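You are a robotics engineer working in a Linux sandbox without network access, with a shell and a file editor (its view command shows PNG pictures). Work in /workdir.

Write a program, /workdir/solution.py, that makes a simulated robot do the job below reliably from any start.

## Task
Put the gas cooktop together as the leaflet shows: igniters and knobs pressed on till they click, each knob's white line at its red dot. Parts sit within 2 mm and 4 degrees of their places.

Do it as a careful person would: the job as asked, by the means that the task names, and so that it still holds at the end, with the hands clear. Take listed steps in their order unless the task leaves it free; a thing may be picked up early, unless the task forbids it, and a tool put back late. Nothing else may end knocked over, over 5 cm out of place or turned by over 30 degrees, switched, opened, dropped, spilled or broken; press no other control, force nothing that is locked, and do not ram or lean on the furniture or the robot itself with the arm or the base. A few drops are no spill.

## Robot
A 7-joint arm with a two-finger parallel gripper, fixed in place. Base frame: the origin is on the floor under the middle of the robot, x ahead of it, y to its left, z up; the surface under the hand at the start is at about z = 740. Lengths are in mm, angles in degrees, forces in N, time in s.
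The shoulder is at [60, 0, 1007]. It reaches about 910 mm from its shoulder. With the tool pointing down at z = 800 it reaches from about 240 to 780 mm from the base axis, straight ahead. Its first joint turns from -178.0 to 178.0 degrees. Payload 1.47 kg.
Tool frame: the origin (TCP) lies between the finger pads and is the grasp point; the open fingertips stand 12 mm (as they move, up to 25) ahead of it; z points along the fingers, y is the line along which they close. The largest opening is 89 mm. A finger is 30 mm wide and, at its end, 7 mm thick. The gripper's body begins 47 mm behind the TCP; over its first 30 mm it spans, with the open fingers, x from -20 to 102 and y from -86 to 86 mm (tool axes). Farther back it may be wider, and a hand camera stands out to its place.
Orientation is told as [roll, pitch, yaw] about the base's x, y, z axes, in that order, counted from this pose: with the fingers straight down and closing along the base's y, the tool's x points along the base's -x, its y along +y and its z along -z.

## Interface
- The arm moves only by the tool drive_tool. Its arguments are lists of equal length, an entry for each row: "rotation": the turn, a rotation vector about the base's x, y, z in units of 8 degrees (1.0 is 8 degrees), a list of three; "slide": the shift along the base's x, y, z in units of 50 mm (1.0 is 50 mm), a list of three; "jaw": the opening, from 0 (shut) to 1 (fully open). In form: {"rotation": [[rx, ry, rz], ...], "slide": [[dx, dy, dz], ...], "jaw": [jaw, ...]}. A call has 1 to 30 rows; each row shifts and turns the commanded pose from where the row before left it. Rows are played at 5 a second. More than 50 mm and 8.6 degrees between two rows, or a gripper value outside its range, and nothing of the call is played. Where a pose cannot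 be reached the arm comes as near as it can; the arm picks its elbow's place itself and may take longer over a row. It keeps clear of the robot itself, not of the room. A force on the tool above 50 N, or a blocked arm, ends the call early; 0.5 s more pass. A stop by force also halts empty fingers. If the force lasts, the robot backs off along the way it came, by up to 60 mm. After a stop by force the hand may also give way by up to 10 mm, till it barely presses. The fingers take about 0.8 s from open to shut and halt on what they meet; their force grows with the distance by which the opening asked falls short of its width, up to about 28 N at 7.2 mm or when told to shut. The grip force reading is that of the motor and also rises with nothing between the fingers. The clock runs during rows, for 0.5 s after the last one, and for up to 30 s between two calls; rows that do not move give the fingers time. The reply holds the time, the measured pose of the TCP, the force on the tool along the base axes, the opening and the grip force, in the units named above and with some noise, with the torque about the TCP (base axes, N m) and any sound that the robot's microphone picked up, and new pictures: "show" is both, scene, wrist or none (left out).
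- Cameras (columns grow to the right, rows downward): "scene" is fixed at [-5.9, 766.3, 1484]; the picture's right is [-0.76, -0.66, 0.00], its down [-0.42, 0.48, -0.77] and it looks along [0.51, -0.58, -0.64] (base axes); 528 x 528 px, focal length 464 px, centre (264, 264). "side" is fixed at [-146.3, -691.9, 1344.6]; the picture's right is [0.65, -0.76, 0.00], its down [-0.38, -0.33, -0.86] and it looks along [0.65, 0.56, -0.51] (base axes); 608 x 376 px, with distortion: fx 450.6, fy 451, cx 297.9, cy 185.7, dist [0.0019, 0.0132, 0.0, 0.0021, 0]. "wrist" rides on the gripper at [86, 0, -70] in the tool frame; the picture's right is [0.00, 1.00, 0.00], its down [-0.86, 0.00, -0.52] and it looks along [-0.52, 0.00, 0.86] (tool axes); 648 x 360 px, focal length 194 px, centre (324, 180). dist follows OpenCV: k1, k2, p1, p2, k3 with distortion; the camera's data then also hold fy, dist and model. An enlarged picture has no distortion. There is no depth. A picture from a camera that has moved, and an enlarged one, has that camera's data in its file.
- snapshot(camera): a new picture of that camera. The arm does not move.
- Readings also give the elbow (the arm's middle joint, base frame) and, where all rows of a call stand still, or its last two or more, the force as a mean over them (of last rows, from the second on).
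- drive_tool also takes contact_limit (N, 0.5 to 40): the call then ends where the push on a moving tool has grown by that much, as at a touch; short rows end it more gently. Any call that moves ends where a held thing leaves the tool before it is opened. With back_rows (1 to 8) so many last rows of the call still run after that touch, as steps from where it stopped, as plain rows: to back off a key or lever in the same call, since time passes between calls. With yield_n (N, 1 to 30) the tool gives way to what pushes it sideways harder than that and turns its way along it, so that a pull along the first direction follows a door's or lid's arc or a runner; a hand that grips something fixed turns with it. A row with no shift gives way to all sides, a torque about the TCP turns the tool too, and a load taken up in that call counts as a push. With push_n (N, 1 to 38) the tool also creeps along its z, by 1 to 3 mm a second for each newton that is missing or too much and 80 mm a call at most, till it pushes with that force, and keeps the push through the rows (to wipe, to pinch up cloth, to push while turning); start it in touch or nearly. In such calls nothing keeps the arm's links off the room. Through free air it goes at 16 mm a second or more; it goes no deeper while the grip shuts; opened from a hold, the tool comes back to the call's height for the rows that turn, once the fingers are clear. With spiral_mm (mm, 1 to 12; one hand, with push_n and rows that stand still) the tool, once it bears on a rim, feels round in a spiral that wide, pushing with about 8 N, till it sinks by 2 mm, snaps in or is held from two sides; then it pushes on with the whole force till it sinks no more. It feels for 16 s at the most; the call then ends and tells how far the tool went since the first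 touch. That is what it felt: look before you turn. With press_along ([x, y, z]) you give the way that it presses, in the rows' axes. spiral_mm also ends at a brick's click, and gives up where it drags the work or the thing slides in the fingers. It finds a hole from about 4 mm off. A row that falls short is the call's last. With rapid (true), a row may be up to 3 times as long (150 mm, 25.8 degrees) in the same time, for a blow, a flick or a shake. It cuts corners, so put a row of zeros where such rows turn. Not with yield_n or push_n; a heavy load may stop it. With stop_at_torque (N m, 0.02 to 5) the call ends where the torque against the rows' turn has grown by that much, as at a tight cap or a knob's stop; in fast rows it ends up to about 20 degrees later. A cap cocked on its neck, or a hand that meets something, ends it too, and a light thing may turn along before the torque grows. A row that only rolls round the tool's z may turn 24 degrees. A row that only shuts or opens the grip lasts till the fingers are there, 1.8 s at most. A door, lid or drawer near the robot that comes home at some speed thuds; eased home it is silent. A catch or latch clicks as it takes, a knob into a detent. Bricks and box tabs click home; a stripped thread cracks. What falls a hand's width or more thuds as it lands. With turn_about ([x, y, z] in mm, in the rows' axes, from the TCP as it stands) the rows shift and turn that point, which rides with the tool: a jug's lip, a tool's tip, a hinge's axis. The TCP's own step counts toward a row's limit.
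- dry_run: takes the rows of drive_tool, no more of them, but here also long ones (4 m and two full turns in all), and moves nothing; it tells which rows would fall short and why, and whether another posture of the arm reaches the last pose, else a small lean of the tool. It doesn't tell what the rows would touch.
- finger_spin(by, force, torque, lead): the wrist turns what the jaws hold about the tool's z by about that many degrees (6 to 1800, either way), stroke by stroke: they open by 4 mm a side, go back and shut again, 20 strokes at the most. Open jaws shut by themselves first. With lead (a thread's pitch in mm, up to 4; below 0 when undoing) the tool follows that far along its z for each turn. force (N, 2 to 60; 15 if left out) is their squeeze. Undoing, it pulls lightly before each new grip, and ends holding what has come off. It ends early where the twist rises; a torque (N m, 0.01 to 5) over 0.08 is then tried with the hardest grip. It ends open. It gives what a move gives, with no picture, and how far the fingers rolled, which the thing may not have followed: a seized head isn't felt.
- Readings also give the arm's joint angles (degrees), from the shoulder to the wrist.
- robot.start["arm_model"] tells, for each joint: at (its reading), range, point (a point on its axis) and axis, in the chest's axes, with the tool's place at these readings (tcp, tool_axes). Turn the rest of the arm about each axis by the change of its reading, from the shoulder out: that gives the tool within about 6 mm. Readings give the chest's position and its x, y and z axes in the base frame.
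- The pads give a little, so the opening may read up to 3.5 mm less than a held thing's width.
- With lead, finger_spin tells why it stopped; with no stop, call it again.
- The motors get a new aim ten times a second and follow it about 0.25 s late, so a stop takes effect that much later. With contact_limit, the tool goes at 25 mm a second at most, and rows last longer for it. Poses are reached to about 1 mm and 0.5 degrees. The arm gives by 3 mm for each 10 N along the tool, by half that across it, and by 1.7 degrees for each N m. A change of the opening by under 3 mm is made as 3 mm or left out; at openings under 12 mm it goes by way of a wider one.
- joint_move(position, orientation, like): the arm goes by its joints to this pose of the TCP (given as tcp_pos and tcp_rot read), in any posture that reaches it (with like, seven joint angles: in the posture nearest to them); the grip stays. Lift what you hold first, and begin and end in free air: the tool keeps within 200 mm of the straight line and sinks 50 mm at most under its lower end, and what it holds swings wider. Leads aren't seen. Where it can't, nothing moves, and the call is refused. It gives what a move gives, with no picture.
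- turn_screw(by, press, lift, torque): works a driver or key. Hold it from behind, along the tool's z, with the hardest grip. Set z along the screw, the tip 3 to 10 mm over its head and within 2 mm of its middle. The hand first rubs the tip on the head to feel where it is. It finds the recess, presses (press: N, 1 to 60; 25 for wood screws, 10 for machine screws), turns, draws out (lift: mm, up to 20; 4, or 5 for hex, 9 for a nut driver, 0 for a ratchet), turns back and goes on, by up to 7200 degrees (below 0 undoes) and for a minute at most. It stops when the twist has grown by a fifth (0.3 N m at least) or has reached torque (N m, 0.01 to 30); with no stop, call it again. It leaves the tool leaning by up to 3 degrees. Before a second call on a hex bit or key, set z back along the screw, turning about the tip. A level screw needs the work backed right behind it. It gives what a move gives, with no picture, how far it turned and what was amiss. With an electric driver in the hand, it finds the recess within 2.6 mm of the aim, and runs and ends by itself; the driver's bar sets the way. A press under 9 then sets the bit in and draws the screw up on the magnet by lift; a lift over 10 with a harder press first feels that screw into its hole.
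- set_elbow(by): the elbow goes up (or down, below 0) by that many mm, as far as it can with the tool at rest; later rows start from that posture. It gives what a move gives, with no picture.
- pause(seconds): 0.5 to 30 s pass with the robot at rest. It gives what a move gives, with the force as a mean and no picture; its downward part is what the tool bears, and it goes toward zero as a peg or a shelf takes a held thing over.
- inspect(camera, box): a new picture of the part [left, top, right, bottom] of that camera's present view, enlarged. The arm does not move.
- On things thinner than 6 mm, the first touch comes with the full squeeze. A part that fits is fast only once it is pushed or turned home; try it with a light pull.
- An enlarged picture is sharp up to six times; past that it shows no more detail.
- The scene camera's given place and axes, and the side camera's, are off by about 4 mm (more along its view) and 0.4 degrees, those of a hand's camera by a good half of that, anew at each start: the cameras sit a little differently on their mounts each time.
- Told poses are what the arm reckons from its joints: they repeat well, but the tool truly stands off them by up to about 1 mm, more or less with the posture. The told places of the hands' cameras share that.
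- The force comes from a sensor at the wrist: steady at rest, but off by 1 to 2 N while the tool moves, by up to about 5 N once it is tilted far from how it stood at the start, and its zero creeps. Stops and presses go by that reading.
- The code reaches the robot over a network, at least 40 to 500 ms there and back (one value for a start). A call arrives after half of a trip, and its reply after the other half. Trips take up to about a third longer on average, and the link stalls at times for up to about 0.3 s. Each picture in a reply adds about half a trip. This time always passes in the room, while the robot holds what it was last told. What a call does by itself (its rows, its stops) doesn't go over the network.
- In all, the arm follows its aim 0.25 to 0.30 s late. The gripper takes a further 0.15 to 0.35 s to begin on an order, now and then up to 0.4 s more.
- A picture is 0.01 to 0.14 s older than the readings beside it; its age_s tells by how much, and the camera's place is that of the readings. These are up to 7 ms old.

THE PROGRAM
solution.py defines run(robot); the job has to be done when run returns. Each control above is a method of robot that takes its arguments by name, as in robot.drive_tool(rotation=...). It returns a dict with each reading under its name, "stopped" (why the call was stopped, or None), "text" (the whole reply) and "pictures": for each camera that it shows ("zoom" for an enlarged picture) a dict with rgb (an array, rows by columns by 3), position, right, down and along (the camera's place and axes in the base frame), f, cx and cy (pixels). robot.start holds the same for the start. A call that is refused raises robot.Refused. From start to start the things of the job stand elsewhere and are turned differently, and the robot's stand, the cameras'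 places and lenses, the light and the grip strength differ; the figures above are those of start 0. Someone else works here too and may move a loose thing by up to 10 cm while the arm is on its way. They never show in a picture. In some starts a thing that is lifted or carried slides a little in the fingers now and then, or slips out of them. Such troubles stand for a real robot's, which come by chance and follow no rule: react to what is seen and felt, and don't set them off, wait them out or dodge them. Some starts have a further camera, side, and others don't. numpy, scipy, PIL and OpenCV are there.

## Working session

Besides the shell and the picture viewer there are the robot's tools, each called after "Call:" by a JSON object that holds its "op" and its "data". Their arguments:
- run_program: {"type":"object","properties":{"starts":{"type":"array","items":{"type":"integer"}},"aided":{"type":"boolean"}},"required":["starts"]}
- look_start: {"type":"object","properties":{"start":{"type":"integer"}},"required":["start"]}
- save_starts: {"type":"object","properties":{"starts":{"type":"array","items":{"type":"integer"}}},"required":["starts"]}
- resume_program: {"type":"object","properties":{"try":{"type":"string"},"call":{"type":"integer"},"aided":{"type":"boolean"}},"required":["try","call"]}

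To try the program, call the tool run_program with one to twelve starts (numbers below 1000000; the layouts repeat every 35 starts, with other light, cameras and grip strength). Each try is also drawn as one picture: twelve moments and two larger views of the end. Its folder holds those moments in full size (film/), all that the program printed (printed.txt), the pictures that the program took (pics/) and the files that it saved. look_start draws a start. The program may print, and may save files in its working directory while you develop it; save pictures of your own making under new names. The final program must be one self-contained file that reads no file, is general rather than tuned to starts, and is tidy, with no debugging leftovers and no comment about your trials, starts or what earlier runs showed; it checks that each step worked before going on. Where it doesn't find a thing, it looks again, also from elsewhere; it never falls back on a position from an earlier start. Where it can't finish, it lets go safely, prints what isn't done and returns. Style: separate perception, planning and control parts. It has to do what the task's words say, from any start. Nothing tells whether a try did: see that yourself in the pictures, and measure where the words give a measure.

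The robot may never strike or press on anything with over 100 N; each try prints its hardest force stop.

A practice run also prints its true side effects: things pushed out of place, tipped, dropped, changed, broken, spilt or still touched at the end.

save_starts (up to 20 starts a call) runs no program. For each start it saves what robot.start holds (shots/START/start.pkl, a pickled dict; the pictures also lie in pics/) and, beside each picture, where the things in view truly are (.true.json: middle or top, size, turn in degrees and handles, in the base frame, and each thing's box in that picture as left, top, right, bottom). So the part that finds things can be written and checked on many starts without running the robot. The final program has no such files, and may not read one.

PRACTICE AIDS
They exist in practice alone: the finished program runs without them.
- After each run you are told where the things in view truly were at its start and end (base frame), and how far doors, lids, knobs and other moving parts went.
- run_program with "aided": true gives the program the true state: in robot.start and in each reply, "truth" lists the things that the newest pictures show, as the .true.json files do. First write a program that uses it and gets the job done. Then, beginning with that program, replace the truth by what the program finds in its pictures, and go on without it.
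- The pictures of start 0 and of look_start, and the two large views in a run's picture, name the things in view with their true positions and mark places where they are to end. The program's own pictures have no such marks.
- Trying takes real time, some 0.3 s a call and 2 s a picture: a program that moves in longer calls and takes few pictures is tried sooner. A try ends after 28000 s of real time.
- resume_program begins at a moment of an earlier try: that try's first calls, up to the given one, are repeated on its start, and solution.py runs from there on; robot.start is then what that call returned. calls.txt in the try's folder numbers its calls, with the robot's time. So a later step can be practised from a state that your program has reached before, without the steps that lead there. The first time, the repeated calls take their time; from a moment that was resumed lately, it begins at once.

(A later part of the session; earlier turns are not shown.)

```bash
cd /workdir; cat src/70_looking.py src/60_arm.py
```

```text
# ----------------------------------------------------------------------------
# Control: looking around
# ----------------------------------------------------------------------------

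def locate_cooktop(arm):
    """Look around from high up until the cooktop shows; gives its frame."""
    kinematics, height = arm.kinematics, BENCH_HEIGHT_GUESS + COOKTOP_HEIGHT
    ahead, views = kinematics.azimuth(arm.tool[:3, 3]), []
    for turns in ((-35, 0, 35), (70, 105), (-70, -105)):
        for side in ahead + np.array(turns):
            point = kinematics.shoulder * [1, 1, 0] + 500 * towards(side) + height * UP
            target = arm.eye_pose(point - 60 * towards(side) + 480 * UP, point, side)
            if abs(wrap(side)) < 160 and arm.go_by_joints(target):
                views.append(arm.look(point, 2))
        for rise in (0, -20, 20, -40, 40):
            frame, score = find_cooktop(views[-3:], height + rise)
            if score > 0.7:
                return fit(views[-3:], FITTINGS, frame, (0, 1, 2, 5), (3, 2, 1.5))
    raise Setback("the cooktop is not to be seen")


def measure_cooktop(arm, cooktop):
    """Feel how high the plate is, then find the camera's mount and the cooktop's frame together."""
    spot, yaw = apply(cooktop, FREE_SPOTS[1]), yaw_of(cooktop)
    above = pose(spot + 110 * UP, hand_down(yaw))
    arm.set_jaw(14)
    if not arm.go_by_joints(shifted(above, 50 * UP)):
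        raise Setback("the cooktop is out of reach")
    arm.glide(shifted(above, (fingertip(14) - 95) * UP), 25)
    if not arm.touch(shifted(arm.aim, -35 * UP)):
        raise Setback("the plate is not where it was seen")
    arm.rest()
    cooktop = shifted(cooktop, (arm.tool[2, 3] - fingertip(arm.opening) - cooktop[2, 3]) * UP)
    arm.glide(above, 25)
    views = []
    for roll in (-105, -35, 35, 105):
        rolled = pose(above[:3, 3], hand_down(yaw + roll))
        if not arm.go_by_joints(rolled):
            arm.glide(rolled)
        views.append(arm.look())
    arm.mount, cooktop, miss = calibrate(views, cooktop, arm.mount)
    #DBG say('CAL',arm.mount[:3,3],cooktop[:3,3],yaw_of(cooktop),miss)
    arm.glide(shifted(arm.aim, 80 * UP), 25)
    return cooktop


class Scout:
    """Moves the hand among the things and looks at them, to keep the world up to date."""

    def __init__(self, arm, world):
        self.arm, self.world, self.kinematics = arm, world, arm.kinematics
        self.load = None
        self.leads = {kind: [] for kind in KINDS}
        self.doubts = set()

    def first_doubt(self, topic):
        """A poor picture sets the work on a part back once; after that, touch has to tell."""
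        first = topic not in self.doubts
        self.doubts.add(topic)
        return first

    @property
    def skin(self):
        """The points that ride with the tool."""
        arm = self.arm
        skins = [hand_shape(round(opening)).skin[::3] for opening in (arm.opening, max(arm.jaw, arm.opening))]
        return np.concatenate(skins + ([apply(self.load.frame, self.load.kind.shape.skin)] if self.load else []))

    def travel(self, target):
        arm, room = self.arm, Room(self.kinematics, self.world, 14 + self.load.kind.swing if self.load else 25)
        *legs, descent = plan_route(room, arm.aim, target, self.skin, 24 if self.load else 42)
        for leg in legs:
            arm.follow(leg)
            arm.straighten()
        arm.follow(descent)

    def survey(self, aside=0.0):
        """Look over the whole bench; `aside` shifts the camera, for a fresh angle."""
        arm, yaw = self.arm, yaw_of(self.world.cooktop)
        bench = upright(self.kinematics.shoulder * [1, 1, 0] + self.world.bench * UP, yaw)
        left = [(720, 420, 520), (540, 450, 470), (370, 400, 380)]
        tiles = left + [(370, 0, 370)] + [(x, -y, eye) for x, y, eye in left[::-1]]
        self.travel(pose(apply(bench, (400, 100, 380)), hand_down(yaw)))
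        views = []
        for x, y, eye in tiles:
            point = apply(bench, (x, y, 0))
            target = arm.eye_pose(apply(bench, (eye, 0.9 * y + aside, 500)), point, yaw)
            if not arm.go_by_joints(target):
                self.travel(target)
            views.append(arm.look(point, 3))
        self.world.update(views)
        #DBG say('SURVEY',len(self.world.loose),[(t.kind.name,round(t.match,2)) for t in self.world.loose if t.match<0.75])

    def view_from_above(self, point, height, zoom, slant=np.zeros(3)):
        """Look down at a point; `slant` is how far aside the camera stands for each mm of its height."""
        arm, outward = self.arm, self.kinematics.azimuth(point)
        arm.jaw = arm.jaw if self.load else WIDEST_OPENING
        room, skin, best = Room(self.kinematics, self.world, 40), self.skin, (np.inf, None)
        options = [(abs(roll) / 60 + back / 40 + 8 * (1 - scale), roll, back, scale) for roll in (0, -45, 45, -90, 90)
                   for back in (0, 50, 100, 150, 200) for scale in (1, 0.75)]
        for cost, roll, back, scale in sorted(options):
            if cost < best[0]:
                eye = point + scale * height * (UP + slant) - back * towards(outward)
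                target = arm.eye_pose(eye, point, outward + roll)
                target = shifted(target, max(0, room.lift(target, skin)) * UP)
                cost += min(self.kinematics.strain(target), 100) + room.trouble(target, skin)
                best = min(best, (cost, target), key=lambda option: option[0])
        self.travel(best[1])
        return arm.look(point, zoom)

    def slant_past_plate(self, point, radius):
        """The slant from which the plate's edge hides nothing within a radius of a point on the bench."""
        if self.world.floor_under(point) > self.world.bench:
            return np.zeros(3)
        return np.clip((radius - self.world.beyond_plate(point)) / 28, 0, 0.7) * self.world.away_from_plate(point)

    def search(self, kind, likely, point, height, slant):
        """Look at a point from either side of a slant. Gives a stray part, or None, and the two views."""
        aside = 0.22 * towards(90 + (heading(slant) if slant.any() else self.kinematics.azimuth(point)))
        height += 70 * (kind is SUPPORT)
        views = [self.view_from_above(point, height, 1.7, slant + side * aside) for side in (1, -1)]
        self.refit(views)
        thing = self.world.find_stray(views, kind, point, likely)
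        #DBG say('  lead',kind.name,np.round(apply(inverse(self.world.cooktop),point)),height,thing and (np.round(apply(inverse(self.world.cooktop),thing.middle),1),round(lean_of(thing.frame)),round(thing.match,2)))
        return thing, views

    def zoom_on(self, thing):
        distance = np.linalg.norm(thing.middle - apply(self.arm.tool, self.arm.mount[:3, 3]))
        return self.arm.look(thing.middle, max(1.01, 0.85 * distance / (thing.kind.shape.radius + 15)))

    def lose(self, thing):
        """Note that a part is somewhere near where it was thought to be."""
        for things in (self.world.loose, self.world.fitted):
            if thing in things:
                things.remove(thing)
        middle = thing.middle
        self.leads[thing.kind.part].append(shifted(thing.frame, min(0, self.world.floor_under(middle) + 50 - middle[2]) * UP))

    def clearly_seen(self, view, thing):
        whole = share_seen(view, *thing.body, [(PLATE, self.world.cooktop)])
        return whole > (0.9 if self.world.beyond_plate(thing.middle) > thing.kind.shape.radius else 0.7)

    def follow_lead(self, kind, frame):
        """Search around a frame for a part that was moved, dropped or misplaced; gives it, or None."""
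        world, point = self.world, apply(frame, kind.shape.middle)
        on_bench = np.r_[point[:2], world.bench]
        point = np.r_[point[:2], world.floor_under(point)]
        searches = [(point, 250, np.zeros(3)), (point, 380, np.zeros(3))]
        if abs(world.beyond_plate(point)) < 110:
            edge = on_bench - world.beyond_plate(point) * world.away_from_plate(point)
            searches.insert(1, (edge, 230, self.slant_past_plate(edge, OVERHANG)))
        for point, height, slant in searches:
            thing, views = self.search(kind, frame, point, height, slant)
            if thing and not (height < 300 and all(self.clearly_seen(view, thing) for view in views)):
                slant = self.slant_past_plate(thing.middle, kind.shape.radius)
                thing, _ = self.search(kind, thing.frame, thing.middle, 230, slant)
            if thing:
                world.loose = [other for other in world.loose if other.kind.part is not kind or not thing.overlaps(other)]
                world.loose.append(thing)
                return thing
        return None

    def revisit(self, thing):
        """A fresh, near sighting of a loose part, which may no longer be where it was seen."""
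        world, kind = self.world, thing.kind
        if world.floor_under(thing.middle) == world.bench and (thing.lies or lean_of(thing.frame) < 1):
            slant = self.slant_past_plate(thing.middle, kind.shape.radius)
            view = self.view_from_above(thing.middle, *((330, 1.8) if kind is SUPPORT else (250, 2)), slant)
            before = list(world.loose)
            world.update([view])
            seen = [other for other in world.loose if other.kind is kind and other not in before
                    and flat_distance(other.middle, thing.middle) < 20 and self.clearly_seen(view, other)]
            if seen:
                return max(seen, key=lambda other: other.match)
            world.loose = [other for other in world.loose if other.kind is not kind or other in before
                           or any(flat_distance(other.middle, old.middle) < 20 for old in before if old is not thing)]
        self.lose(thing)
        return self.follow_lead(kind.part, self.leads[kind.part].pop())

    def find(self, kind):
        """A loose part of a kind, freshly seen from close by. The search widens till one shows."""
        for aside, spots in ((0, []), (100, SEARCH_SPOTS), (-100, [])):
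            if aside:
                self.survey(aside)
            while self.leads[kind]:
                if thing := self.follow_lead(kind, self.leads[kind].pop()):
                    return thing
            for _ in range(kind.count + 2):
                known = [thing for thing in self.world.loose if thing.kind.part is kind]
                if known and (thing := self.revisit(max(known, key=lambda thing: thing.match))):
                    return thing
            for spot in spots:
                if thing := self.follow_lead(kind, self.world.cooktop @ pose(spot)):
                    return thing
        raise Hopeless(f"no {kind.name} is to be seen")

    def refit(self, views):
        """Correct the cooktop's frame by near pictures. Tells whether they show it."""
        world = self.world
        frame, match, shown = refit_cooktop(views, world.cooktop, [thing.body for thing in world.fitted])
        #DBG say('  cooktop',round(match,2),shown,np.round(change_between(world.cooktop,frame)[[0,1,2,5]],1))
        if match > 0.5 and shown > 150 * len(views):
            world.move_cooktop(frame)
            return True
        return False

    def sight_cooktop(self):
        """Make sure of the cooktop from where the hand is, or else seek it from higher up."""
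        arm, world = self.arm, self.world

        def unloaded(view):
            if self.load:
                view.mask(self.load.kind.shape, view.tool @ self.load.frame)
            return view

        if self.refit([unloaded(arm.look())]):
            return True
        views = [unloaded(self.view_from_above(apply(world.cooktop, at), 280, 1.5)) for at in BURNERS.values()]
        frame, score = find_cooktop(views, world.cooktop[2, 3])
        #DBG say('  refind',score,change_between(world.cooktop,frame))
        if score > 0.5 and abs(wrap(yaw_of(frame) - yaw_of(world.cooktop))) < 45:
            world.move_cooktop(frame)
        self.refit(views)
        return False

    def sight_load(self):
        """Correct the held part's pose in the hand by a picture. Tells whether it was about as thought."""
        arm, kind = self.arm, self.load.kind
        held = Thing(kind, arm.tool @ self.load.frame)
        view = self.zoom_on(held)
        view.masked[:] = 0
        seen = fit_held(view, kind, held.frame, arm.opening)
        if seen.match < 0.4:
            if self.first_doubt("held"):
                raise Setback("it does not show in the fingers")
            return True
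        self.load.frame = inverse(arm.tool) @ seen.frame
        return np.linalg.norm(apply(seen.frame, kind.shape.skin) - apply(held.frame, kind.shape.skin), axis=1).max() < 4.5

    def sight_fitted(self, thing, view):
        """A fitted part as a picture shows it, if that is in its place; or else None. A knob may be turned."""
        seen = fit_resting([view], thing.kind, thing.frame, self.world.screens(thing), turn_known=True)
        #DBG say('  check',round(seen.match,2),np.round(change_between(thing.frame,seen.frame)[[0,1,5]],1))
        return seen if seen.match > 0.55 and (thing.kind is KNOB or is_at(seen, thing.frame)) else None


# ----------------------------------------------------------------------------
# Control: the arm, its fingers and its camera
# ----------------------------------------------------------------------------

class Setback(Exception):
    """A step did not go as planned; it may be tried again."""


class Slipped(Setback):
    """The held thing left the fingers."""


class Hopeless(Exception):
    """A step cannot be done."""


class Arm:
    """`tool` is the measured pose of the tool and `aim` the commanded one, around which it settles."""

    ROWS_PER_CALL = 30

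    def __init__(self, robot):
        self.robot = robot
        self.kinematics = Kinematics(robot.start)
        self.sounds, self.popped, self.slip, self.least_opening = "", False, None, 0.0
        self.note(robot.start)
        self.aim, self.jaw = self.tool, self.opening
        self.weigh()
        self.mount = inverse(self.tool) @ told_camera(robot.start["pictures"]["wrist"])
        self.lens = View(robot.start["pictures"]["wrist"], np.eye(4), self.mount)

    def call(self, control, **arguments):
        try:
            return getattr(self.robot, control)(**arguments)
        except self.robot.Refused as refusal:
            raise Setback(f"{control} was refused: {refusal}") from refusal

    def note(self, reply):
        rotation = Rotation.from_euler("xyz", reply["tcp_rot"], degrees=True).as_matrix() @ FINGERS_DOWN
        self.tool = pose(reply["tcp_pos"], rotation)
        self.opening, self.squeeze = reply["gripper_width"], reply["gripper_force"]
        self.force = np.array(reply["contact_force"], float)
        self.joints = np.array(reply["joint angles"], float)
        self.stopped, self.rested = reply["stopped"] or "", False
        heard = str(reply.get("heard", ""))
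        self.sounds += heard
        self.popped = self.popped or "pop" in heard
        #DBG extra(reply)
        #DBG if self.stopped and 'as was asked' not in self.stopped: say('    STOP',self.stopped)
        if self.least_opening and ("left the tool" in self.stopped or self.opening < self.least_opening):
            self.aim, self.slip, self.least_opening = self.tool, self.tool, 0.0
            raise Slipped("it slipped out of the fingers")

    @property
    def holds(self):
        """Whether the fingers bear on something."""
        return self.squeeze > 4 and self.opening > max(self.jaw + 0.7, 4)

    def play(self, poses, **options):
        """Drive through poses, one a row. Tells whether all of them were played."""
        for first in range(0, len(poses), self.ROWS_PER_CALL):
            line = [self.aim] + poses[first:first + self.ROWS_PER_CALL]
            rows = np.array([change_between(a, b) for a, b in zip(line, line[1:])])
            self.note(self.call("drive_tool", slide=(rows[:, :3] / 50).tolist(), rotation=(rows[:, 3:] / 8).tolist(),
                                jaw=[self.jaw / WIDEST_OPENING] * len(rows), **options))
            if "on the row's line" in self.stopped:
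                way = unit(line[-1][:3, 3] - line[0][:3, 3])
                self.aim = shifted(line[0], way * (way @ (self.tool[:3, 3] - line[0][:3, 3])))
                return False
            self.aim = line[-1]
            miss = change_between(self.tool, self.aim)
            if self.stopped or max(np.linalg.norm(miss[:3]), np.linalg.norm(miss[3:])) > 3 + 0.8 * np.linalg.norm(self.force):
                #DBG say('    SHORT',np.round(miss,1),self.joints,self.force)
                self.aim = self.tool
                return False
        return True

    def follow(self, poses):
        if not self.play(poses):
            raise Setback("the arm did not get where it was sent")

    def glide(self, target, step=12.0):
        self.follow(paced([self.aim, target], step))

    def touch(self, target, limit=3.0, step=0.8):
        """Creep towards a pose. Tells whether something was met on the way."""
        change = change_between(self.aim, target)
        count = max(1, math.ceil(np.linalg.norm(change[:3]) / step))
        return not self.play([moved(self.aim, change * (i + 1) / count) for i in range(count)], contact_limit=limit)

    @property
    def clicked(self):
        return "snap" in self.sounds or "click" in self.sounds

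    @property
    def push(self):
        """The force on the tool since it was last weighed."""
        return self.force - self.weight

    def weigh(self):
        self.weight = self.force

    def press(self, force, depth):
        """Push straight down, giving way sideways, till it clicks, bears that force or has sunk that deep."""
        floor = self.tool[2, 3] - depth
        for _ in range(25):
            if self.clicked or self.push[2] > force - 1 or self.tool[2, 3] < floor:
                return
            sideways = self.push * [1, 1, 0]
            step = unit(sideways) * np.clip(0.3 * (np.linalg.norm(sideways) - 0.7), 0, 1.5)
            step -= np.clip(0.35 * (force - self.push[2]), 1, 3.5) * UP
            self.follow([shifted(self.aim, step / 2), shifted(self.aim, step)])
            #DBG say('   push',np.round(self.tool[:3,3],1),round(self.aim[2,3]-self.tool[2,3],1),self.push,self.sounds)

    def rub(self, radius):
        """Bear lightly on what was met and go once round a circle. Tells whether the tool sank in."""
        centre, height = pose(np.r_[self.aim[:2, 3], self.tool[2, 3] - 2.5], self.aim[:3, :3]), self.tool[2, 3]
        for angles in np.split(np.arange(0, 360, 30), 2):
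            self.follow([shifted(centre, radius * towards(angle)) for angle in angles])
            #DBG say('   rub',radius,np.round((self.tool-centre)[:2,3],1),round(self.tool[2,3]-height,1),self.push)
            if self.tool[2, 3] < height - 1.3:
                self.follow([pose(self.tool[:3, 3], self.aim[:3, :3])])
                return True
        self.follow([centre])
        return False

    def rise(self, height):
        self.play(paced([self.aim, shifted(self.aim, height * UP)], 12))

    def relax(self):
        """Take back the push, so that the hand stays where it is when it lets go."""
        if self.tool[2, 3] - self.aim[2, 3] > 1.5:
            self.glide(pose(self.tool[:3, 3] - 0.7 * UP, self.aim[:3, :3]), 4)

    def rest(self, seconds=0.5):
        self.note(self.call("pause", seconds=seconds))
        self.rested = True

    def set_jaw(self, opening):
        self.jaw = float(np.clip(opening, 0, WIDEST_OPENING))
        self.play([self.aim] * 4)

    def pinch(self, width):
        """Close just firmly on a soft thing, which may prove thinner than it looks. Tells whether it is held."""
        for opening in (width - 3.2, width - 4.6):
            self.set_jaw(opening)
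            #DBG say('  shut',self.opening,self.squeeze)
            if self.holds and self.opening < width + 2:
                return True
            self.set_jaw(width + 3)
        return False

    def go_by_joints(self, target, like=None):
        """Go to a pose, in the plain posture unless another is given. Tells whether there was a way."""
        like = self.kinematics.joints(target) if like is None else like
        if like is None:
            return False
        angles = Rotation.from_matrix(target[:3, :3] @ FINGERS_DOWN).as_euler("xyz", degrees=True)
        try:
            reply = self.call("joint_move", position=target[:3, 3].tolist(), orientation=angles.tolist(), like=like.tolist())
        except Setback:
            #DBG say('    REFUSED',self.joints,like,target[:3,3])
            return False
        self.note(reply)
        self.aim = self.tool if self.stopped else target
        return True

    def straighten(self):
        """Rows let the elbow wander: bring it back to the plain posture, in steps that barely move the tool."""
        start, plain = self.joints, self.kinematics.joints(self.aim)
        if plain is None or np.abs(plain - start).max() < 20:
            return
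        first, middle, last = (self.kinematics.forward(joints)[0][:3, 3] for joints in np.linspace(start, plain, 3))
        steps = math.ceil(math.sqrt(np.linalg.norm(middle - (first + last) / 2) / 4 + 0.1))
        #DBG say('    straighten',start,steps)
        for step in range(1, steps + 1):
            self.go_by_joints(self.aim, start + (plain - start) * step / steps)

    def eye_pose(self, eye, point, camera_side):
        """The tool's pose that has the camera at `eye` with `point` in clear view, above the fingers."""
        ahead = (point - eye) @ towards(camera_side)
        squint = math.degrees(math.acos(self.mount[2, 2]))
        rotation = hand_down(camera_side, math.degrees(math.atan2(ahead, eye[2] - point[2])) + squint - 12)
        return pose(eye - rotation @ self.mount[:3, 3], rotation)

    def look(self, point=None, zoom=1.0):
        """A picture from the hand's camera, enlarged around a point, with the hand masked out."""
        if not self.rested:
            self.rest()
        if zoom <= 1:
            reply = self.call("snapshot", camera="wrist")
        else:
            self.lens.remount(self.tool @ self.mount)
            size = np.round(self.lens.size / min(zoom, 6))
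            corner = np.clip(np.round(self.lens.project(point) - size / 2), 0, self.lens.size - size)
            reply = self.call("inspect", camera="wrist", box=np.r_[corner, corner + size].astype(int).tolist())
        view = View(reply["pictures"]["wrist" if zoom <= 1 else "zoom"], self.tool, self.mount)
        view.mask(hand_shape(round(self.opening)), self.tool)
        #DBG keep(self,view)
        return view
```

```bash
cd /workdir; cat src/30_catalogue.py src/46_parts.py
```

```text
# ----------------------------------------------------------------------------
# The product and the hand
# ----------------------------------------------------------------------------
# The cooktop's frame lies in the middle of its top, with x towards its back
# (where the red dots and the igniters are) and y towards the large burner.

BENCH_HEIGHT_GUESS = 740.0
COOKTOP_HEIGHT = 39.2
BENCH_FRONT, BENCH_HALF = 262.0, 532.0
BURNERS = {"large": np.array([0.0, 150.0, 0.0]), "small": np.array([0.0, -40.0, 0.0])}
SOCKETS = {"large": BURNERS["large"] + [40, 0, 0], "small": BURNERS["small"] + [34, 0, 0]}
STEMS = {"back": np.array([60.0, -195.0, 0.0]), "front": np.array([-60.0, -195.0, 0.0])}
CORNERS = [np.array([x, y, 0.0]) for x in (-76.5, 76.5) for y in (-76.5, 76.5)]
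CUPS = [burner + corner for burner in BURNERS.values() for corner in CORNERS]
DOTS = [stem + [34, 0, 0] for stem in STEMS.values()]
SEARCH_SPOTS = [np.array([x, y, 0.0]) for x, y in ((60, 0), (40, 200), (40, -200), (-70, -130), (-70, 130), (-70, 0))]
FREE_SPOTS = [np.array([x, y, 0.0]) for x, y in ((-35, 55), (0, 48), (35, 55))]

PLATE_HALF, PLATE_THICKNESS, OVERHANG = np.array([145.0, 255.0]), 4.0, 18.0
PLATE = Shape([Box((*-PLATE_HALF, -PLATE_THICKNESS), (*PLATE_HALF, 0)),
               Box((*(OVERHANG - PLATE_HALF), -COOKTOP_HEIGHT), (*(PLATE_HALF - OVERHANG), -0.5))], 4, 8)
FITTINGS = Shape(
    [Turned([(5.9, 0), (9.5, 0), (9.5, 4.4), (8.4, 5.2), (5.9, 2.5)], at) for at in CUPS]
    + [Turned([(11, 0), (16, 0), (16, 8.7), (14.8, 10), (11, 10)], at) for at in BURNERS.values()]
    + [Turned([(2.75, 0), (5, 0), (5, 7.5), (4.5, 8), (4, 8), (2.75, 6.4)], at) for at in SOCKETS.values()]
    + [Turned([(0, 0), (3, 0), (3, 20), (1.9, 21), (0, 21)], at) for at in STEMS.values()]
    + [Mark(at=at, radius=3.5) for at in DOTS])
LEAFLET = Shape([Box((0, -232, 0), (10, 232, 335), frame=pose((148, 0, -COOKTOP_HEIGHT), turn([0, 15, 0])))], 4, 8)


def burner_base(hub, flange):
    return Shape([
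        Turned([(17.6, 0), (hub, 0), (hub, 17.5), (hub - 0.5, 18), (17.6, 18), (16.6, 17), (16.6, 1)], smooth=(1,)),
        Turned([(hub, 0), (hub + 4, 0), (hub + 4, 3.7), (hub, 3.7)], smooth=(0, 1, 2)),
        Turned([(hub + 4, 0), (flange, 0), (flange, 3.7), (hub + 4, 3.7)], gap=22.7, smooth=(0, 3))])


def burner_crown(rim):
    return Shape([Turned([(12, 0), (16, 0), (16, 6), (rim, 6), (rim, 17), (13.1, 17), (12, 15.9)])])


def burner_cap(rim):
    section = [(0, 0), (11.7, 0), (11.7, 6), (rim - 1, 6), (rim, 7), (rim, 11.3), (rim / 2, 13.3), (0, 14)]
    return Shape([Turned(section, smooth=(6,))])


def pan_support():
    solids = [Turned([(0, 0), (4.5, 0), (4.5, 30), (0, 30)], corner) for corner in CORNERS]
    for side in (upright((0, 0, 0), yaw) for yaw in (0, 90, 180, 270)):
        solids += [Box((73.5, -76.5, 22), (79.5, 76.5, 30), frame=side),
                   Box((73.5, -3, 30), (79.5, 3, 46), frame=side),
                   Box((34, -3, 44), (79.5, 3, 52), frame=side)]
    return Shape(solids, 2.5)


def annulus(inner, outer, height):
    return joined([circle_edge(radius, height, 2) for radius in ticks(inner, outer, 3)])[0]


def notch_mark(hub, flange):
    radii = ticks(hub + 10, flange - 1.5, 1)[:, None]
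    return tuple(radii * towards(side * 11.35) + aside * towards(side * 101.35) + 3.7 * UP
                 for side in (-1, 1) for aside in (-2.5, 1.5))


@dataclass(eq=False)
class Kind:
    """A sort of thing. Its frame lies in the middle of its bottom, with z up as it is fitted."""

    name: str
    count: int
    shape: Shape
    colour: str
    face: np.ndarray        # points that show its colour from above
    rings: tuple = ()       # (radius, height) of the circles that show from above
    mark: tuple = ()        # points just inside and just outside each edge of the mark that tells its turn
    period: float = 0       # the turn after which it is the same again; zero if it is round
    width: float = 0        # between the fingers
    grip_level: float = 0   # height of the fingertips over its bottom
    seat: float = 0         # height of its bottom over the plate, once fitted
    entry: float = 0        # height of its bottom over the plate as it first meets its place
    clicks: bool = False
    slack: float = 2        # how far over its seat it may seem to rest once it is in its place
    sag: float = 0          # how far it may droop from the fingers
    swing: float = 0        # how far it may hang down once it has slid in the fingers
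    soft: bool = False
    righted: "Kind" = None  # for a part that lies on its face, the kind that it is the right way up

    @property
    def part(self):
        return self.righted or self


def overturned(kind, rings, grip_level):
    """A round kind as it lies on its face."""
    solid, = kind.shape.solids
    top, last = solid.section[:, 1].max(), len(solid.section) - 1
    shape = Shape([Turned([(radius, top - height) for radius, height in solid.section[::-1]],
                          smooth=[last - corner for corner in solid.smooth])])
    face = annulus(rings[1][0] + 3, rings[0][0] - 3, rings[0][1])
    return replace(kind, shape=shape, face=face, rings=rings, grip_level=grip_level, righted=kind)


IGNITER = Kind(
    "igniter", 2,
    Shape([Turned([(0, 0.2), (1.3, 0.2), (2.2, 1), (2.2, 7.1), (4.5, 7.1), (4.5, 23.8), (2.8, 26.2), (1, 26.2), (1, 29.2),
                   (0, 29.2)], smooth=(2, 5))], 0.5, 2),
    "white", joined([circle_edge(2.8, z, 2) for z in ticks(10, 21, 2)])[0],
    width=9, grip_level=11, seat=0.8, entry=8, clicks=True, slack=4)
PLUG_LENGTH, CERAMIC_MIDDLE = 7.0, 16.0
BASES = {size: Kind(f"{size} burner base", 1, burner_base(hub, flange), "metal", annulus(hub + 8, flange - 2, 3.7),
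                    ((flange, 3), (hub, 18), (17.2, 18)), notch_mark(hub, flange), 360,
                    width=2 * hub, grip_level=6.5, seat=0, entry=30)
         for size, hub, flange in (("large", 29, 51), ("small", 23, 45))}
CROWNS = {size: Kind(f"{size} burner crown", 1, burner_crown(rim), "brass", annulus(15, rim - 5, 17),
                     ((rim, 17), (12.6, 17)), width=2 * rim, grip_level=7, seat=12, entry=24)
          for size, rim in (("large", 31.2), ("small", 25.2))}
CAPS = {size: Kind(f"{size} burner cap", 1, burner_cap(rim), "black", annulus(3, rim - 3, 13), ((rim, 10),),
                   width=2 * rim, grip_level=6, seat=23, entry=29)
        for size, rim in (("large", 31), ("small", 25))}
SEAL = Kind(
    "knob seal", 2, Shape([Turned([(4.8, 0), (12, 0), (13, 1), (13, 8), (12, 9), (4.8, 9), (3.6, 7.8), (3.6, 1.2)])], 0.6),
    "red", annulus(6, 11, 9), ((12.6, 8), (4.2, 9)), width=26, grip_level=2, seat=0, entry=21, soft=True)
COLLAR = Kind(
    "knob collar", 2, Shape([Turned([(13.7, 0), (26, 0), (26, 6.9), (23.5, 9.4), (13.7, 9.4)])]),
    "metal", annulus(15.5, 22, 9.4), ((26, 6), (13.7, 9.4)), width=52, grip_level=2, seat=0, entry=21)
KNOB = Kind(
    "burner knob", 2,
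    Shape([Turned([(0, 0), (17.9, 0), (19, 1.1), (19, 12.9), (17.9, 14), (0, 14)]),
           Box((-18.1, -5.7, 8), (18.1, 5.7, 27), 2.4),
           Mark([(1.9, -1.3), (16.6, -1.3), (16.6, 1.3), (1.9, 1.3)], (0, 0, 27.1))], 0.8),
    "dark", annulus(8, 16, 14), ((18.7, 12), (18.7, 2)), tuple(ticks((3.5, y, 27), (15, y, 27), 1) for y in (-0.3, -2.8, 0.3, 2.8)),
    360, width=11.4, grip_level=15.5, seat=9.3, entry=21, clicks=True, slack=4)
SQUARE = np.concatenate([ticks(CORNERS[a], CORNERS[b], 1.5) for a, b in ((0, 1), (1, 3), (3, 2), (2, 0))])
SUPPORT = Kind("pan support", 2, pan_support(), "black", SQUARE + 28 * UP, period=90,
               width=6, grip_level=41, seat=0, entry=12, sag=4, swing=95)
HOLES = [np.array([x, 0, 18.5]) for x in (-22.2, 22.2)]
HOLDER = Kind("igniter holder", 1,
              Shape([Box((-47.3, -15.7, 0), (47.3, 15.7, 18.5))] + [Mark(at=at, radius=2.6) for at in HOLES], 1.5),
              "wood", grid(10, 2, (4, 0, 0)) + 18.5 * UP, period=180)
OVERTURNED = {**{kind: overturned(kind, ((kind.width / 2, 11), (16, 17), (12, 17)), 2) for kind in CROWNS.values()},
              **{kind: overturned(kind, ((kind.width / 2, 7), (11.7, 14)), 1.2) for kind in CAPS.values()}}
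KINDS = [SUPPORT, *BASES.values(), *CROWNS.values(), *CAPS.values(), COLLAR, KNOB, SEAL, HOLDER, IGNITER]

WIDEST_OPENING = 89.0
PAD_HALF_WIDTH = 15.0


def fingertip(opening):
    """How far the fingertips stand ahead of the TCP; the fingers swing on 55 mm links."""
    return math.sqrt(55 ** 2 - (opening / 2 - 8.9) ** 2) - 29.3


def between_pads(opening):
    """The point of the tool about which a held part tips."""
    return (fingertip(opening) - 5) * UP


@functools.cache
def hand_shape(opening):
    """The hand in the tool frame, at a whole number of mm of opening."""
    tip, half = fingertip(opening), opening / 2
    finger = [(PAD_HALF_WIDTH, 0, 7, tip - 40, tip), (9, 7, 14, tip - 45, tip - 8), (12, 1, 23, tip - 58, tip - 36),
              (9, 0, 38, -70, tip - 50), (9, 0, min(53, 86 - half), -85, tip - 58)]
    boxes = [Box((-x, side * (half + inner), back), (x, side * (half + outer), front))
             for x, inner, outer, back, front in finger for side in (-1, 1)]
    boxes += [Box((-27, -50, -90), (27, 50, -47)), Box((-38, -52, -260), (38, 52, -90)),
              Box((-61, -18, -122), (-35, 18, -82)), Box((72, -46, -100), (106, 46, -63))]
    shape = Shape(boxes, spacing=10)
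    shape.skin = np.concatenate([shape.skin] + [box.skin(3.5) for box in boxes[:6]])
    return shape


@dataclass(eq=False)
class Thing:
    kind: Kind
    frame: np.ndarray
    match: float = 1.0

    @property
    def body(self):
        return self.kind.shape, self.frame

    @property
    def middle(self):
        return apply(self.frame, self.kind.shape.middle)

    @property
    def lies(self):
        """Whether it is an igniter on its side."""
        return self.kind is IGNITER and is_lying(self.frame)

    @property
    def stands(self):
        """Whether it is an igniter on its plug."""
        return self.kind is IGNITER and lean_of(self.frame) < 45

    @property
    def evidence(self):
        """The length of its edges that was confirmed, less that which was not."""
        shape = self.kind.shape
        return len(shape.edges(shape.middle + [100, 50, 400])[0]) * shape.step * (self.match - 0.45)

    @property
    def believable(self):
        if self.kind is IGNITER:
            return self.match > (0.66 if self.lies else 0.58)
        return self.match > (0.54 if self.kind.part in (HOLDER, *CAPS.values()) else 0.62)

    def is_same(self, other):
        return self.kind is other.kind and np.linalg.norm(self.middle - other.middle) < 7

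    def overlaps(self, other):
        if np.linalg.norm(self.middle - other.middle) > self.kind.shape.radius + other.kind.shape.radius:
            return False
        if self.is_same(other):
            return True
        small, large = sorted((self, other), key=lambda thing: thing.kind.shape.radius)
        if large.kind is HOLDER and small.stands:
            return False
        if large.kind.rings and abs(small.middle[2] - large.middle[2]) < 15:
            if flat_distance(small.middle, large.middle) < large.kind.rings[0][0]:
                return True
        skin = apply(inverse(large.frame) @ small.frame, small.kind.shape.skin)
        return (large.kind.shape.distance(skin, 2.0) < -0.5).mean() > 0.12


def lying(middle, plug_heading):
    """The frame of an igniter that lies with the middle of its ceramic at a point."""
    return upright(middle, plug_heading) @ pose((0, 0, 0), turn([0, -90, 0])) @ pose((0, 0, -CERAMIC_MIDDLE))


def is_lying(frame):
    return 45 < lean_of(frame) < 135


def colour_fit(views, kind, frame, in_front=()):
    """1 where a thing shows its colour, 0 where it shows another, and in between where glare hides it."""
    colours = np.concatenate([view.colours(apply(frame, kind.face), in_front) for view in views])
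    if len(colours) < len(kind.face) / 4:
        return 0.0
    red, green, blue = np.median(colours, 0) + 0.02
    light, green, blue = max(red, green, blue), green / red, blue / red
    if light > 0.8 and blue > 0.5:
        return {"white": 1.0, "wood": 1.0, "metal": 0.95, "brass": 0.9, "dark": 0.9}.get(kind.colour, 0.0)
    return float({"black": light < 0.5 and blue > 0.62,
                  "dark": light < 0.8 and blue > 0.62,
                  "metal": light > 0.2 and blue > 0.56 and green < 1.2,
                  "white": light > 0.25 and blue > 0.5 and green < 1.2,
                  "brass": blue < 0.52 and green > 0.56,
                  "wood": blue < 0.85 and 0.68 < green < 1,
                  "red": green < 0.58}[kind.colour])


def rated(views, kind, frame, in_front):
    """A thing in a frame, with how well the pictures bear it out."""
    return Thing(kind, frame, edge_match(views, kind.shape, frame, in_front) * colour_fit(views, kind, frame, in_front))


def share_seen(view, shape, frame, in_front=()):
    edges = shape.edges(apply(inverse(frame), view.eye))[0]
    return len(view.outline(shape, frame, in_front)[0]) / max(1, len(edges))


def turns_to_mark(views, kind, frame):
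    """The turns of a frame about its z at which the part's mark stands out, the clearest first."""
    frames = [frame @ upright((0, 0, 0), yaw) for yaw in np.arange(0, 360, 1.5)]
    contrast = np.zeros(len(frames))
    for view in views:
        pixels = [view.project(np.array([apply(f, points) for f in frames])) for points in kind.mark]
        left_in, left_out, right_in, right_out = (sample(view.soft, p).mean(1) for p in pixels)
        contrast += ((left_in - left_out) * (right_in - right_out)).sum(1) * view.shows(np.hstack(pixels)).all(1)
    peaks = (contrast == ndimage.maximum_filter1d(contrast, 15, mode="wrap")) & (contrast >= 0.4 * contrast.max())
    return [frames[i] for i in np.argsort(-contrast)[:60] if peaks[i]][:3] or [frame]


def best_turned(plan, score_at, yaws, least, apart, count):
    """The places and yaws at which a pattern scores best."""
    scores = np.array([score_at(turn(yaw * UP)) for yaw in yaws])
    return [(plan.places[cell], yaws[scores[(slice(None), *cell)].argmax()])
            for cell in plan.peaks(scores.max(0), least, apart, count)]


def round_guesses(plan, view, kind, floor):
    scores = np.mean([plan.rings(view, radius, floor + height) for radius, height in kind.rings], 0)
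    return [pose([*plan.places[cell], floor]) for cell in plan.peaks(scores, 0.3, 8, kind.count + 5)]


def support_guesses(plan, view, kind, floor):
    image, shown = plan.lay(view, view.soft.max(2), floor + 26)
    around = cv2.morphologyEx(image, cv2.MORPH_CLOSE, np.ones((2 * round(8 / plan.step) + 1,) * 2))
    bars = shown * np.clip(4 * (1 - image / (around + 1e-3)), 0, 1)
    found = best_turned(plan, lambda rotation: correlate(bars, plan.kernel(SQUARE @ rotation.T, 1.0).real),
                        np.arange(0, 90, 2.5), 0.4, 30, 3)
    return [upright([*place, floor], yaw) for place, yaw in found]


def holder_guesses(plan, view, kind, floor):
    grain = plan.grain(view, floor + 18.5)
    points, tangents = kind.shape.edges(1000 * UP)
    found = best_turned(plan, lambda rotation: plan.match(grain, points @ rotation.T, tangents @ rotation.T),
                        np.arange(0, 180, 4.0), 0.35, 20, 3)
    return [upright([*place, floor], yaw) for place, yaw in found]


def igniter_guesses(plan, view, kind, floor):
    white, shown = plan.lay(view, view.soft.min(2), floor + 5)
    shown = ndimage.binary_erosion(shown, iterations=round(6 / plan.step))
    bands = [grid(7, plan.step, (1, 0, 0), (0, 0.3, 0)) + [0, y, 0] for y in (0, -8, 8)]

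    def contrast(rotation):
        on, left, right = (correlate(white, plan.kernel(band @ rotation.T, 1.0).real) for band in bands)
        return (on - np.maximum(left, right)) * shown

    found = best_turned(plan, contrast, np.arange(0, 180, 15.0), 0.03, 8, 8)
    return [lying([*place, floor + 4.5], yaw) for place, yaw in found]


def guesses(view, kind, floor, allowed):
    """Rough frames at which a kind of thing may rest on a level floor."""
    pixel = float(view.pixel_size(view.on_plane(view.size / 2, floor)))
    plan = Plan([view], floor, max(pixel, 1.5 if kind in (SUPPORT, HOLDER) else 0.8), allowed)
    guess = {SUPPORT: support_guesses, HOLDER: holder_guesses, IGNITER: igniter_guesses}.get(kind, round_guesses)
    return guess(plan, view, kind, floor)


def fit_lying_igniter(views, frame, in_front=()):
    middle, plug_heading = apply(frame, (0, 0, CERAMIC_MIDDLE)), heading(-frame[:3, 2])
    tries = [best_shift(views, IGNITER.shape, lying(middle, plug_heading + flip + twist), grid(3.5, 0.5), in_front)
             for flip in (0, 180) for twist in (0, -7, 7, -14, 14)]
    tries.sort(key=lambda f: -edge_match(views, IGNITER.shape, f, in_front))
    fits = [fit(views, IGNITER.shape, f, SLIDE_TURN, (0.8, 0.5, 0.4), in_front, pivot=(0, 0, CERAMIC_MIDDLE))
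            for f in tries[:3]]
    return max(fits, key=lambda f: edge_match(views, IGNITER.shape, f, in_front))


def fit_resting(views, kind, frame, in_front=(), turn_known=False):
    """A thing drawn onto the pictures from a rough frame, sliding and turning only as a thing at rest can."""
    if kind is IGNITER and is_lying(frame):
        frame = fit_lying_igniter(views, frame, in_front)
    else:
        if kind.mark and not turn_known:
            frame = turns_to_mark(views, kind, frame)[0]
        frame = best_shift(views, kind.shape, frame, grid(3, 0.6), in_front)
        starts = turns_to_mark(views, kind, frame) if kind.mark else []
        fits = [fit(views, kind.shape, start, SLIDE_TURN if kind.period else SLIDE, (2, 1.2, 0.8, 0.5), in_front)
                for start in ([frame] if turn_known or not starts else []) + starts]
        frame = max(fits, key=lambda f: edge_match(views, kind.shape, f, in_front) + 0.015 * (f is fits[0]))
    return rated(views, kind, frame, in_front)


def igniters_in_holder(view, holder):
    """The igniters that stand in the holder: an empty hole shows as a dark spot."""
    wood, found = view.colours(apply(holder.frame, HOLDER.face), ()), []
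    for hole in HOLES:
        igniter = Thing(IGNITER, holder.frame @ pose(hole - PLUG_LENGTH * UP), 0.7)
        spot = view.colours(apply(holder.frame, hole + annulus(0.5, 2, 0)), ())
        if len(wood) and len(spot) and np.percentile(spot.max(1), 20) > 0.43 * np.median(wood.max(1)):
            found.append(igniter)
    return found


TILTS = [turn(angle * towards(side)) for angle, count in ((0, 1), (13, 6), (26, 10), (39, 12), (52, 12))
         for side in np.arange(count) * 360 / count]


def tilted_guesses(view, kind, point):
    """Rough frames of a round part that may lie aslant, with its middle near a point and about as high."""
    step = max(float(view.pixel_size(point)), kind.rings[0][0] / 22)
    plan = Plan([view], point[2], step, lambda places: np.linalg.norm(places - point, axis=-1) < 110)
    grain, (points, tangents) = plan.grain(view, point[2]), Wire(kind.rings).outline
    frames, scores = [pose(point, rotation) @ pose(-kind.shape.middle) for rotation in TILTS], []
    for frame in frames:
        here, ahead = (view.on_plane(view.project(apply(frame, p)), point[2]) for p in (points, points + 0.1 * tangents))
        scores.append(plan.match(grain, here - point, ahead - here))
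    scores = np.array(scores)
    return [shifted(frames[tilt], np.r_[plan.places[cell] - point[:2], 0])
            for cell in plan.peaks(scores.max(0), 0.25, 5, 5) for tilt in np.argsort(-scores[(slice(None), *cell)])[:3]]


def triangulate(views, shape, middle, frame):
    """A frame guessed in the first of two views, slid along its line of sight and drawn onto both."""
    ray = unit(apply(frame, middle) - views[0].eye)
    frame = best_shift(views[1:], shape, frame, ticks(-25 * ray, 25 * ray, 1))
    return fit(views, shape, frame, ANYWHERE, (4, 3, 2, 1.2), pivot=middle)


def fit_aslant(views, kind, frame, in_front, turn_known=False):
    """A thing drawn onto two pictures, at whatever height and slant."""
    starts = turns_to_mark(views, kind, frame) if kind.mark and not turn_known else [frame]
    fits = [fit(views, kind.shape, start, ANYWHERE, (2, 1.2, 0.8, 0.5), in_front, pivot=kind.shape.middle)
            for start in starts]
    return max((rated(views, kind, f, in_front) for f in fits), key=lambda thing: thing.match)


def is_at(thing, goal):
    """Whether a thing stands in a frame, as nearly as pictures can tell."""
    off, period = inverse(goal) @ thing.frame, thing.kind.period
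    return (np.hypot(*off[:2, 3]) < 2.6 and abs(off[2, 3]) < 2.2 and lean_of(off) < 4
            and (not period or abs(wrap(yaw_of(off), period)) < 3))


def base_turn(view, base, in_front):
    """How far a fitted burner base has turned from its frame; zero unless its notch clearly shows so."""
    shape, angles = base.kind.shape, ticks(-6, 6, 0.5)
    frame = fit([view], shape, base.frame, SLIDE, (1.5, 1, 0.6), in_front)
    matches = np.array([edge_match([view], shape, frame @ upright((0, 0, 0), angle), in_front) for angle in angles])
    return angles[(matches + 0.05 * (angles == 0)).argmax()]


def fit_held(view, kind, frame, opening):
    """A held part drawn onto a picture: it may have slid along the pads and tipped between them.

    One picture hardly tells the distance, so that is left as it was unless a change fits clearly better.
    """
    shape, in_front = kind.shape, [(hand_shape(round(opening)), view.tool)]
    across = view.tool[:3, 1]
    sideways = unit(np.cross(across, apply(frame, shape.middle) - view.eye))
    depth = np.cross(sideways, across)
    axes = np.c_[sideways, across, frame[:3, 2] if kind.period else depth]
    spin = (5,) if (kind.period and kind is not KNOB) or kind is IGNITER else ()
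    start = best_shift([view], shape, frame, grid(5, 0.4, sideways, 0.25 * across), in_front)
    found = fit([view], shape, start, (0, 1) + spin, (1.2, 0.8, 0.5, 0.4), in_front, axes, shape.middle)
    steady = Thing(kind, found, edge_match([view], shape, found, in_front))
    if kind is IGNITER:
        #DBG say('  held',f'{steady.match:.2f}',np.round(np.kron(np.eye(2),axes.T)@change_between(frame,steady.frame),1))
        return steady
    pads = apply(inverse(frame) @ view.tool, between_pads(opening))
    angles = ticks(-49.5, 49.5, 4.5) if kind.swing else ticks(-18, 18, 4.5)
    tipped = [moved(frame, np.r_[0, 0, 0, angle * across], pads) for angle in angles]
    starts = sorted((best_shift([view], shape, start, grid(9, 0.75, sideways, depth), in_front) for start in tipped),
                    key=lambda start: -edge_match([view], shape, start, in_front))
    fits = [fit([view], shape, start, (0, 1, 2, 4) + spin, (1.2, 0.8, 0.5, 0.4), in_front, axes, shape.middle)
            for start in starts[:3] + [found]]
    slid = max((Thing(kind, f, edge_match([view], shape, f, in_front)) for f in fits), key=lambda thing: thing.match)
    #DBG say('  held', *[f'{t.match:.2f} {np.round(np.kron(np.eye(2),np.array([np.cross(across,UP),across,UP]))@change_between(frame,t.frame),1)}' for t in (steady,slid)])
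    return slid if slid.match > steady.match + 0.05 else steady
```

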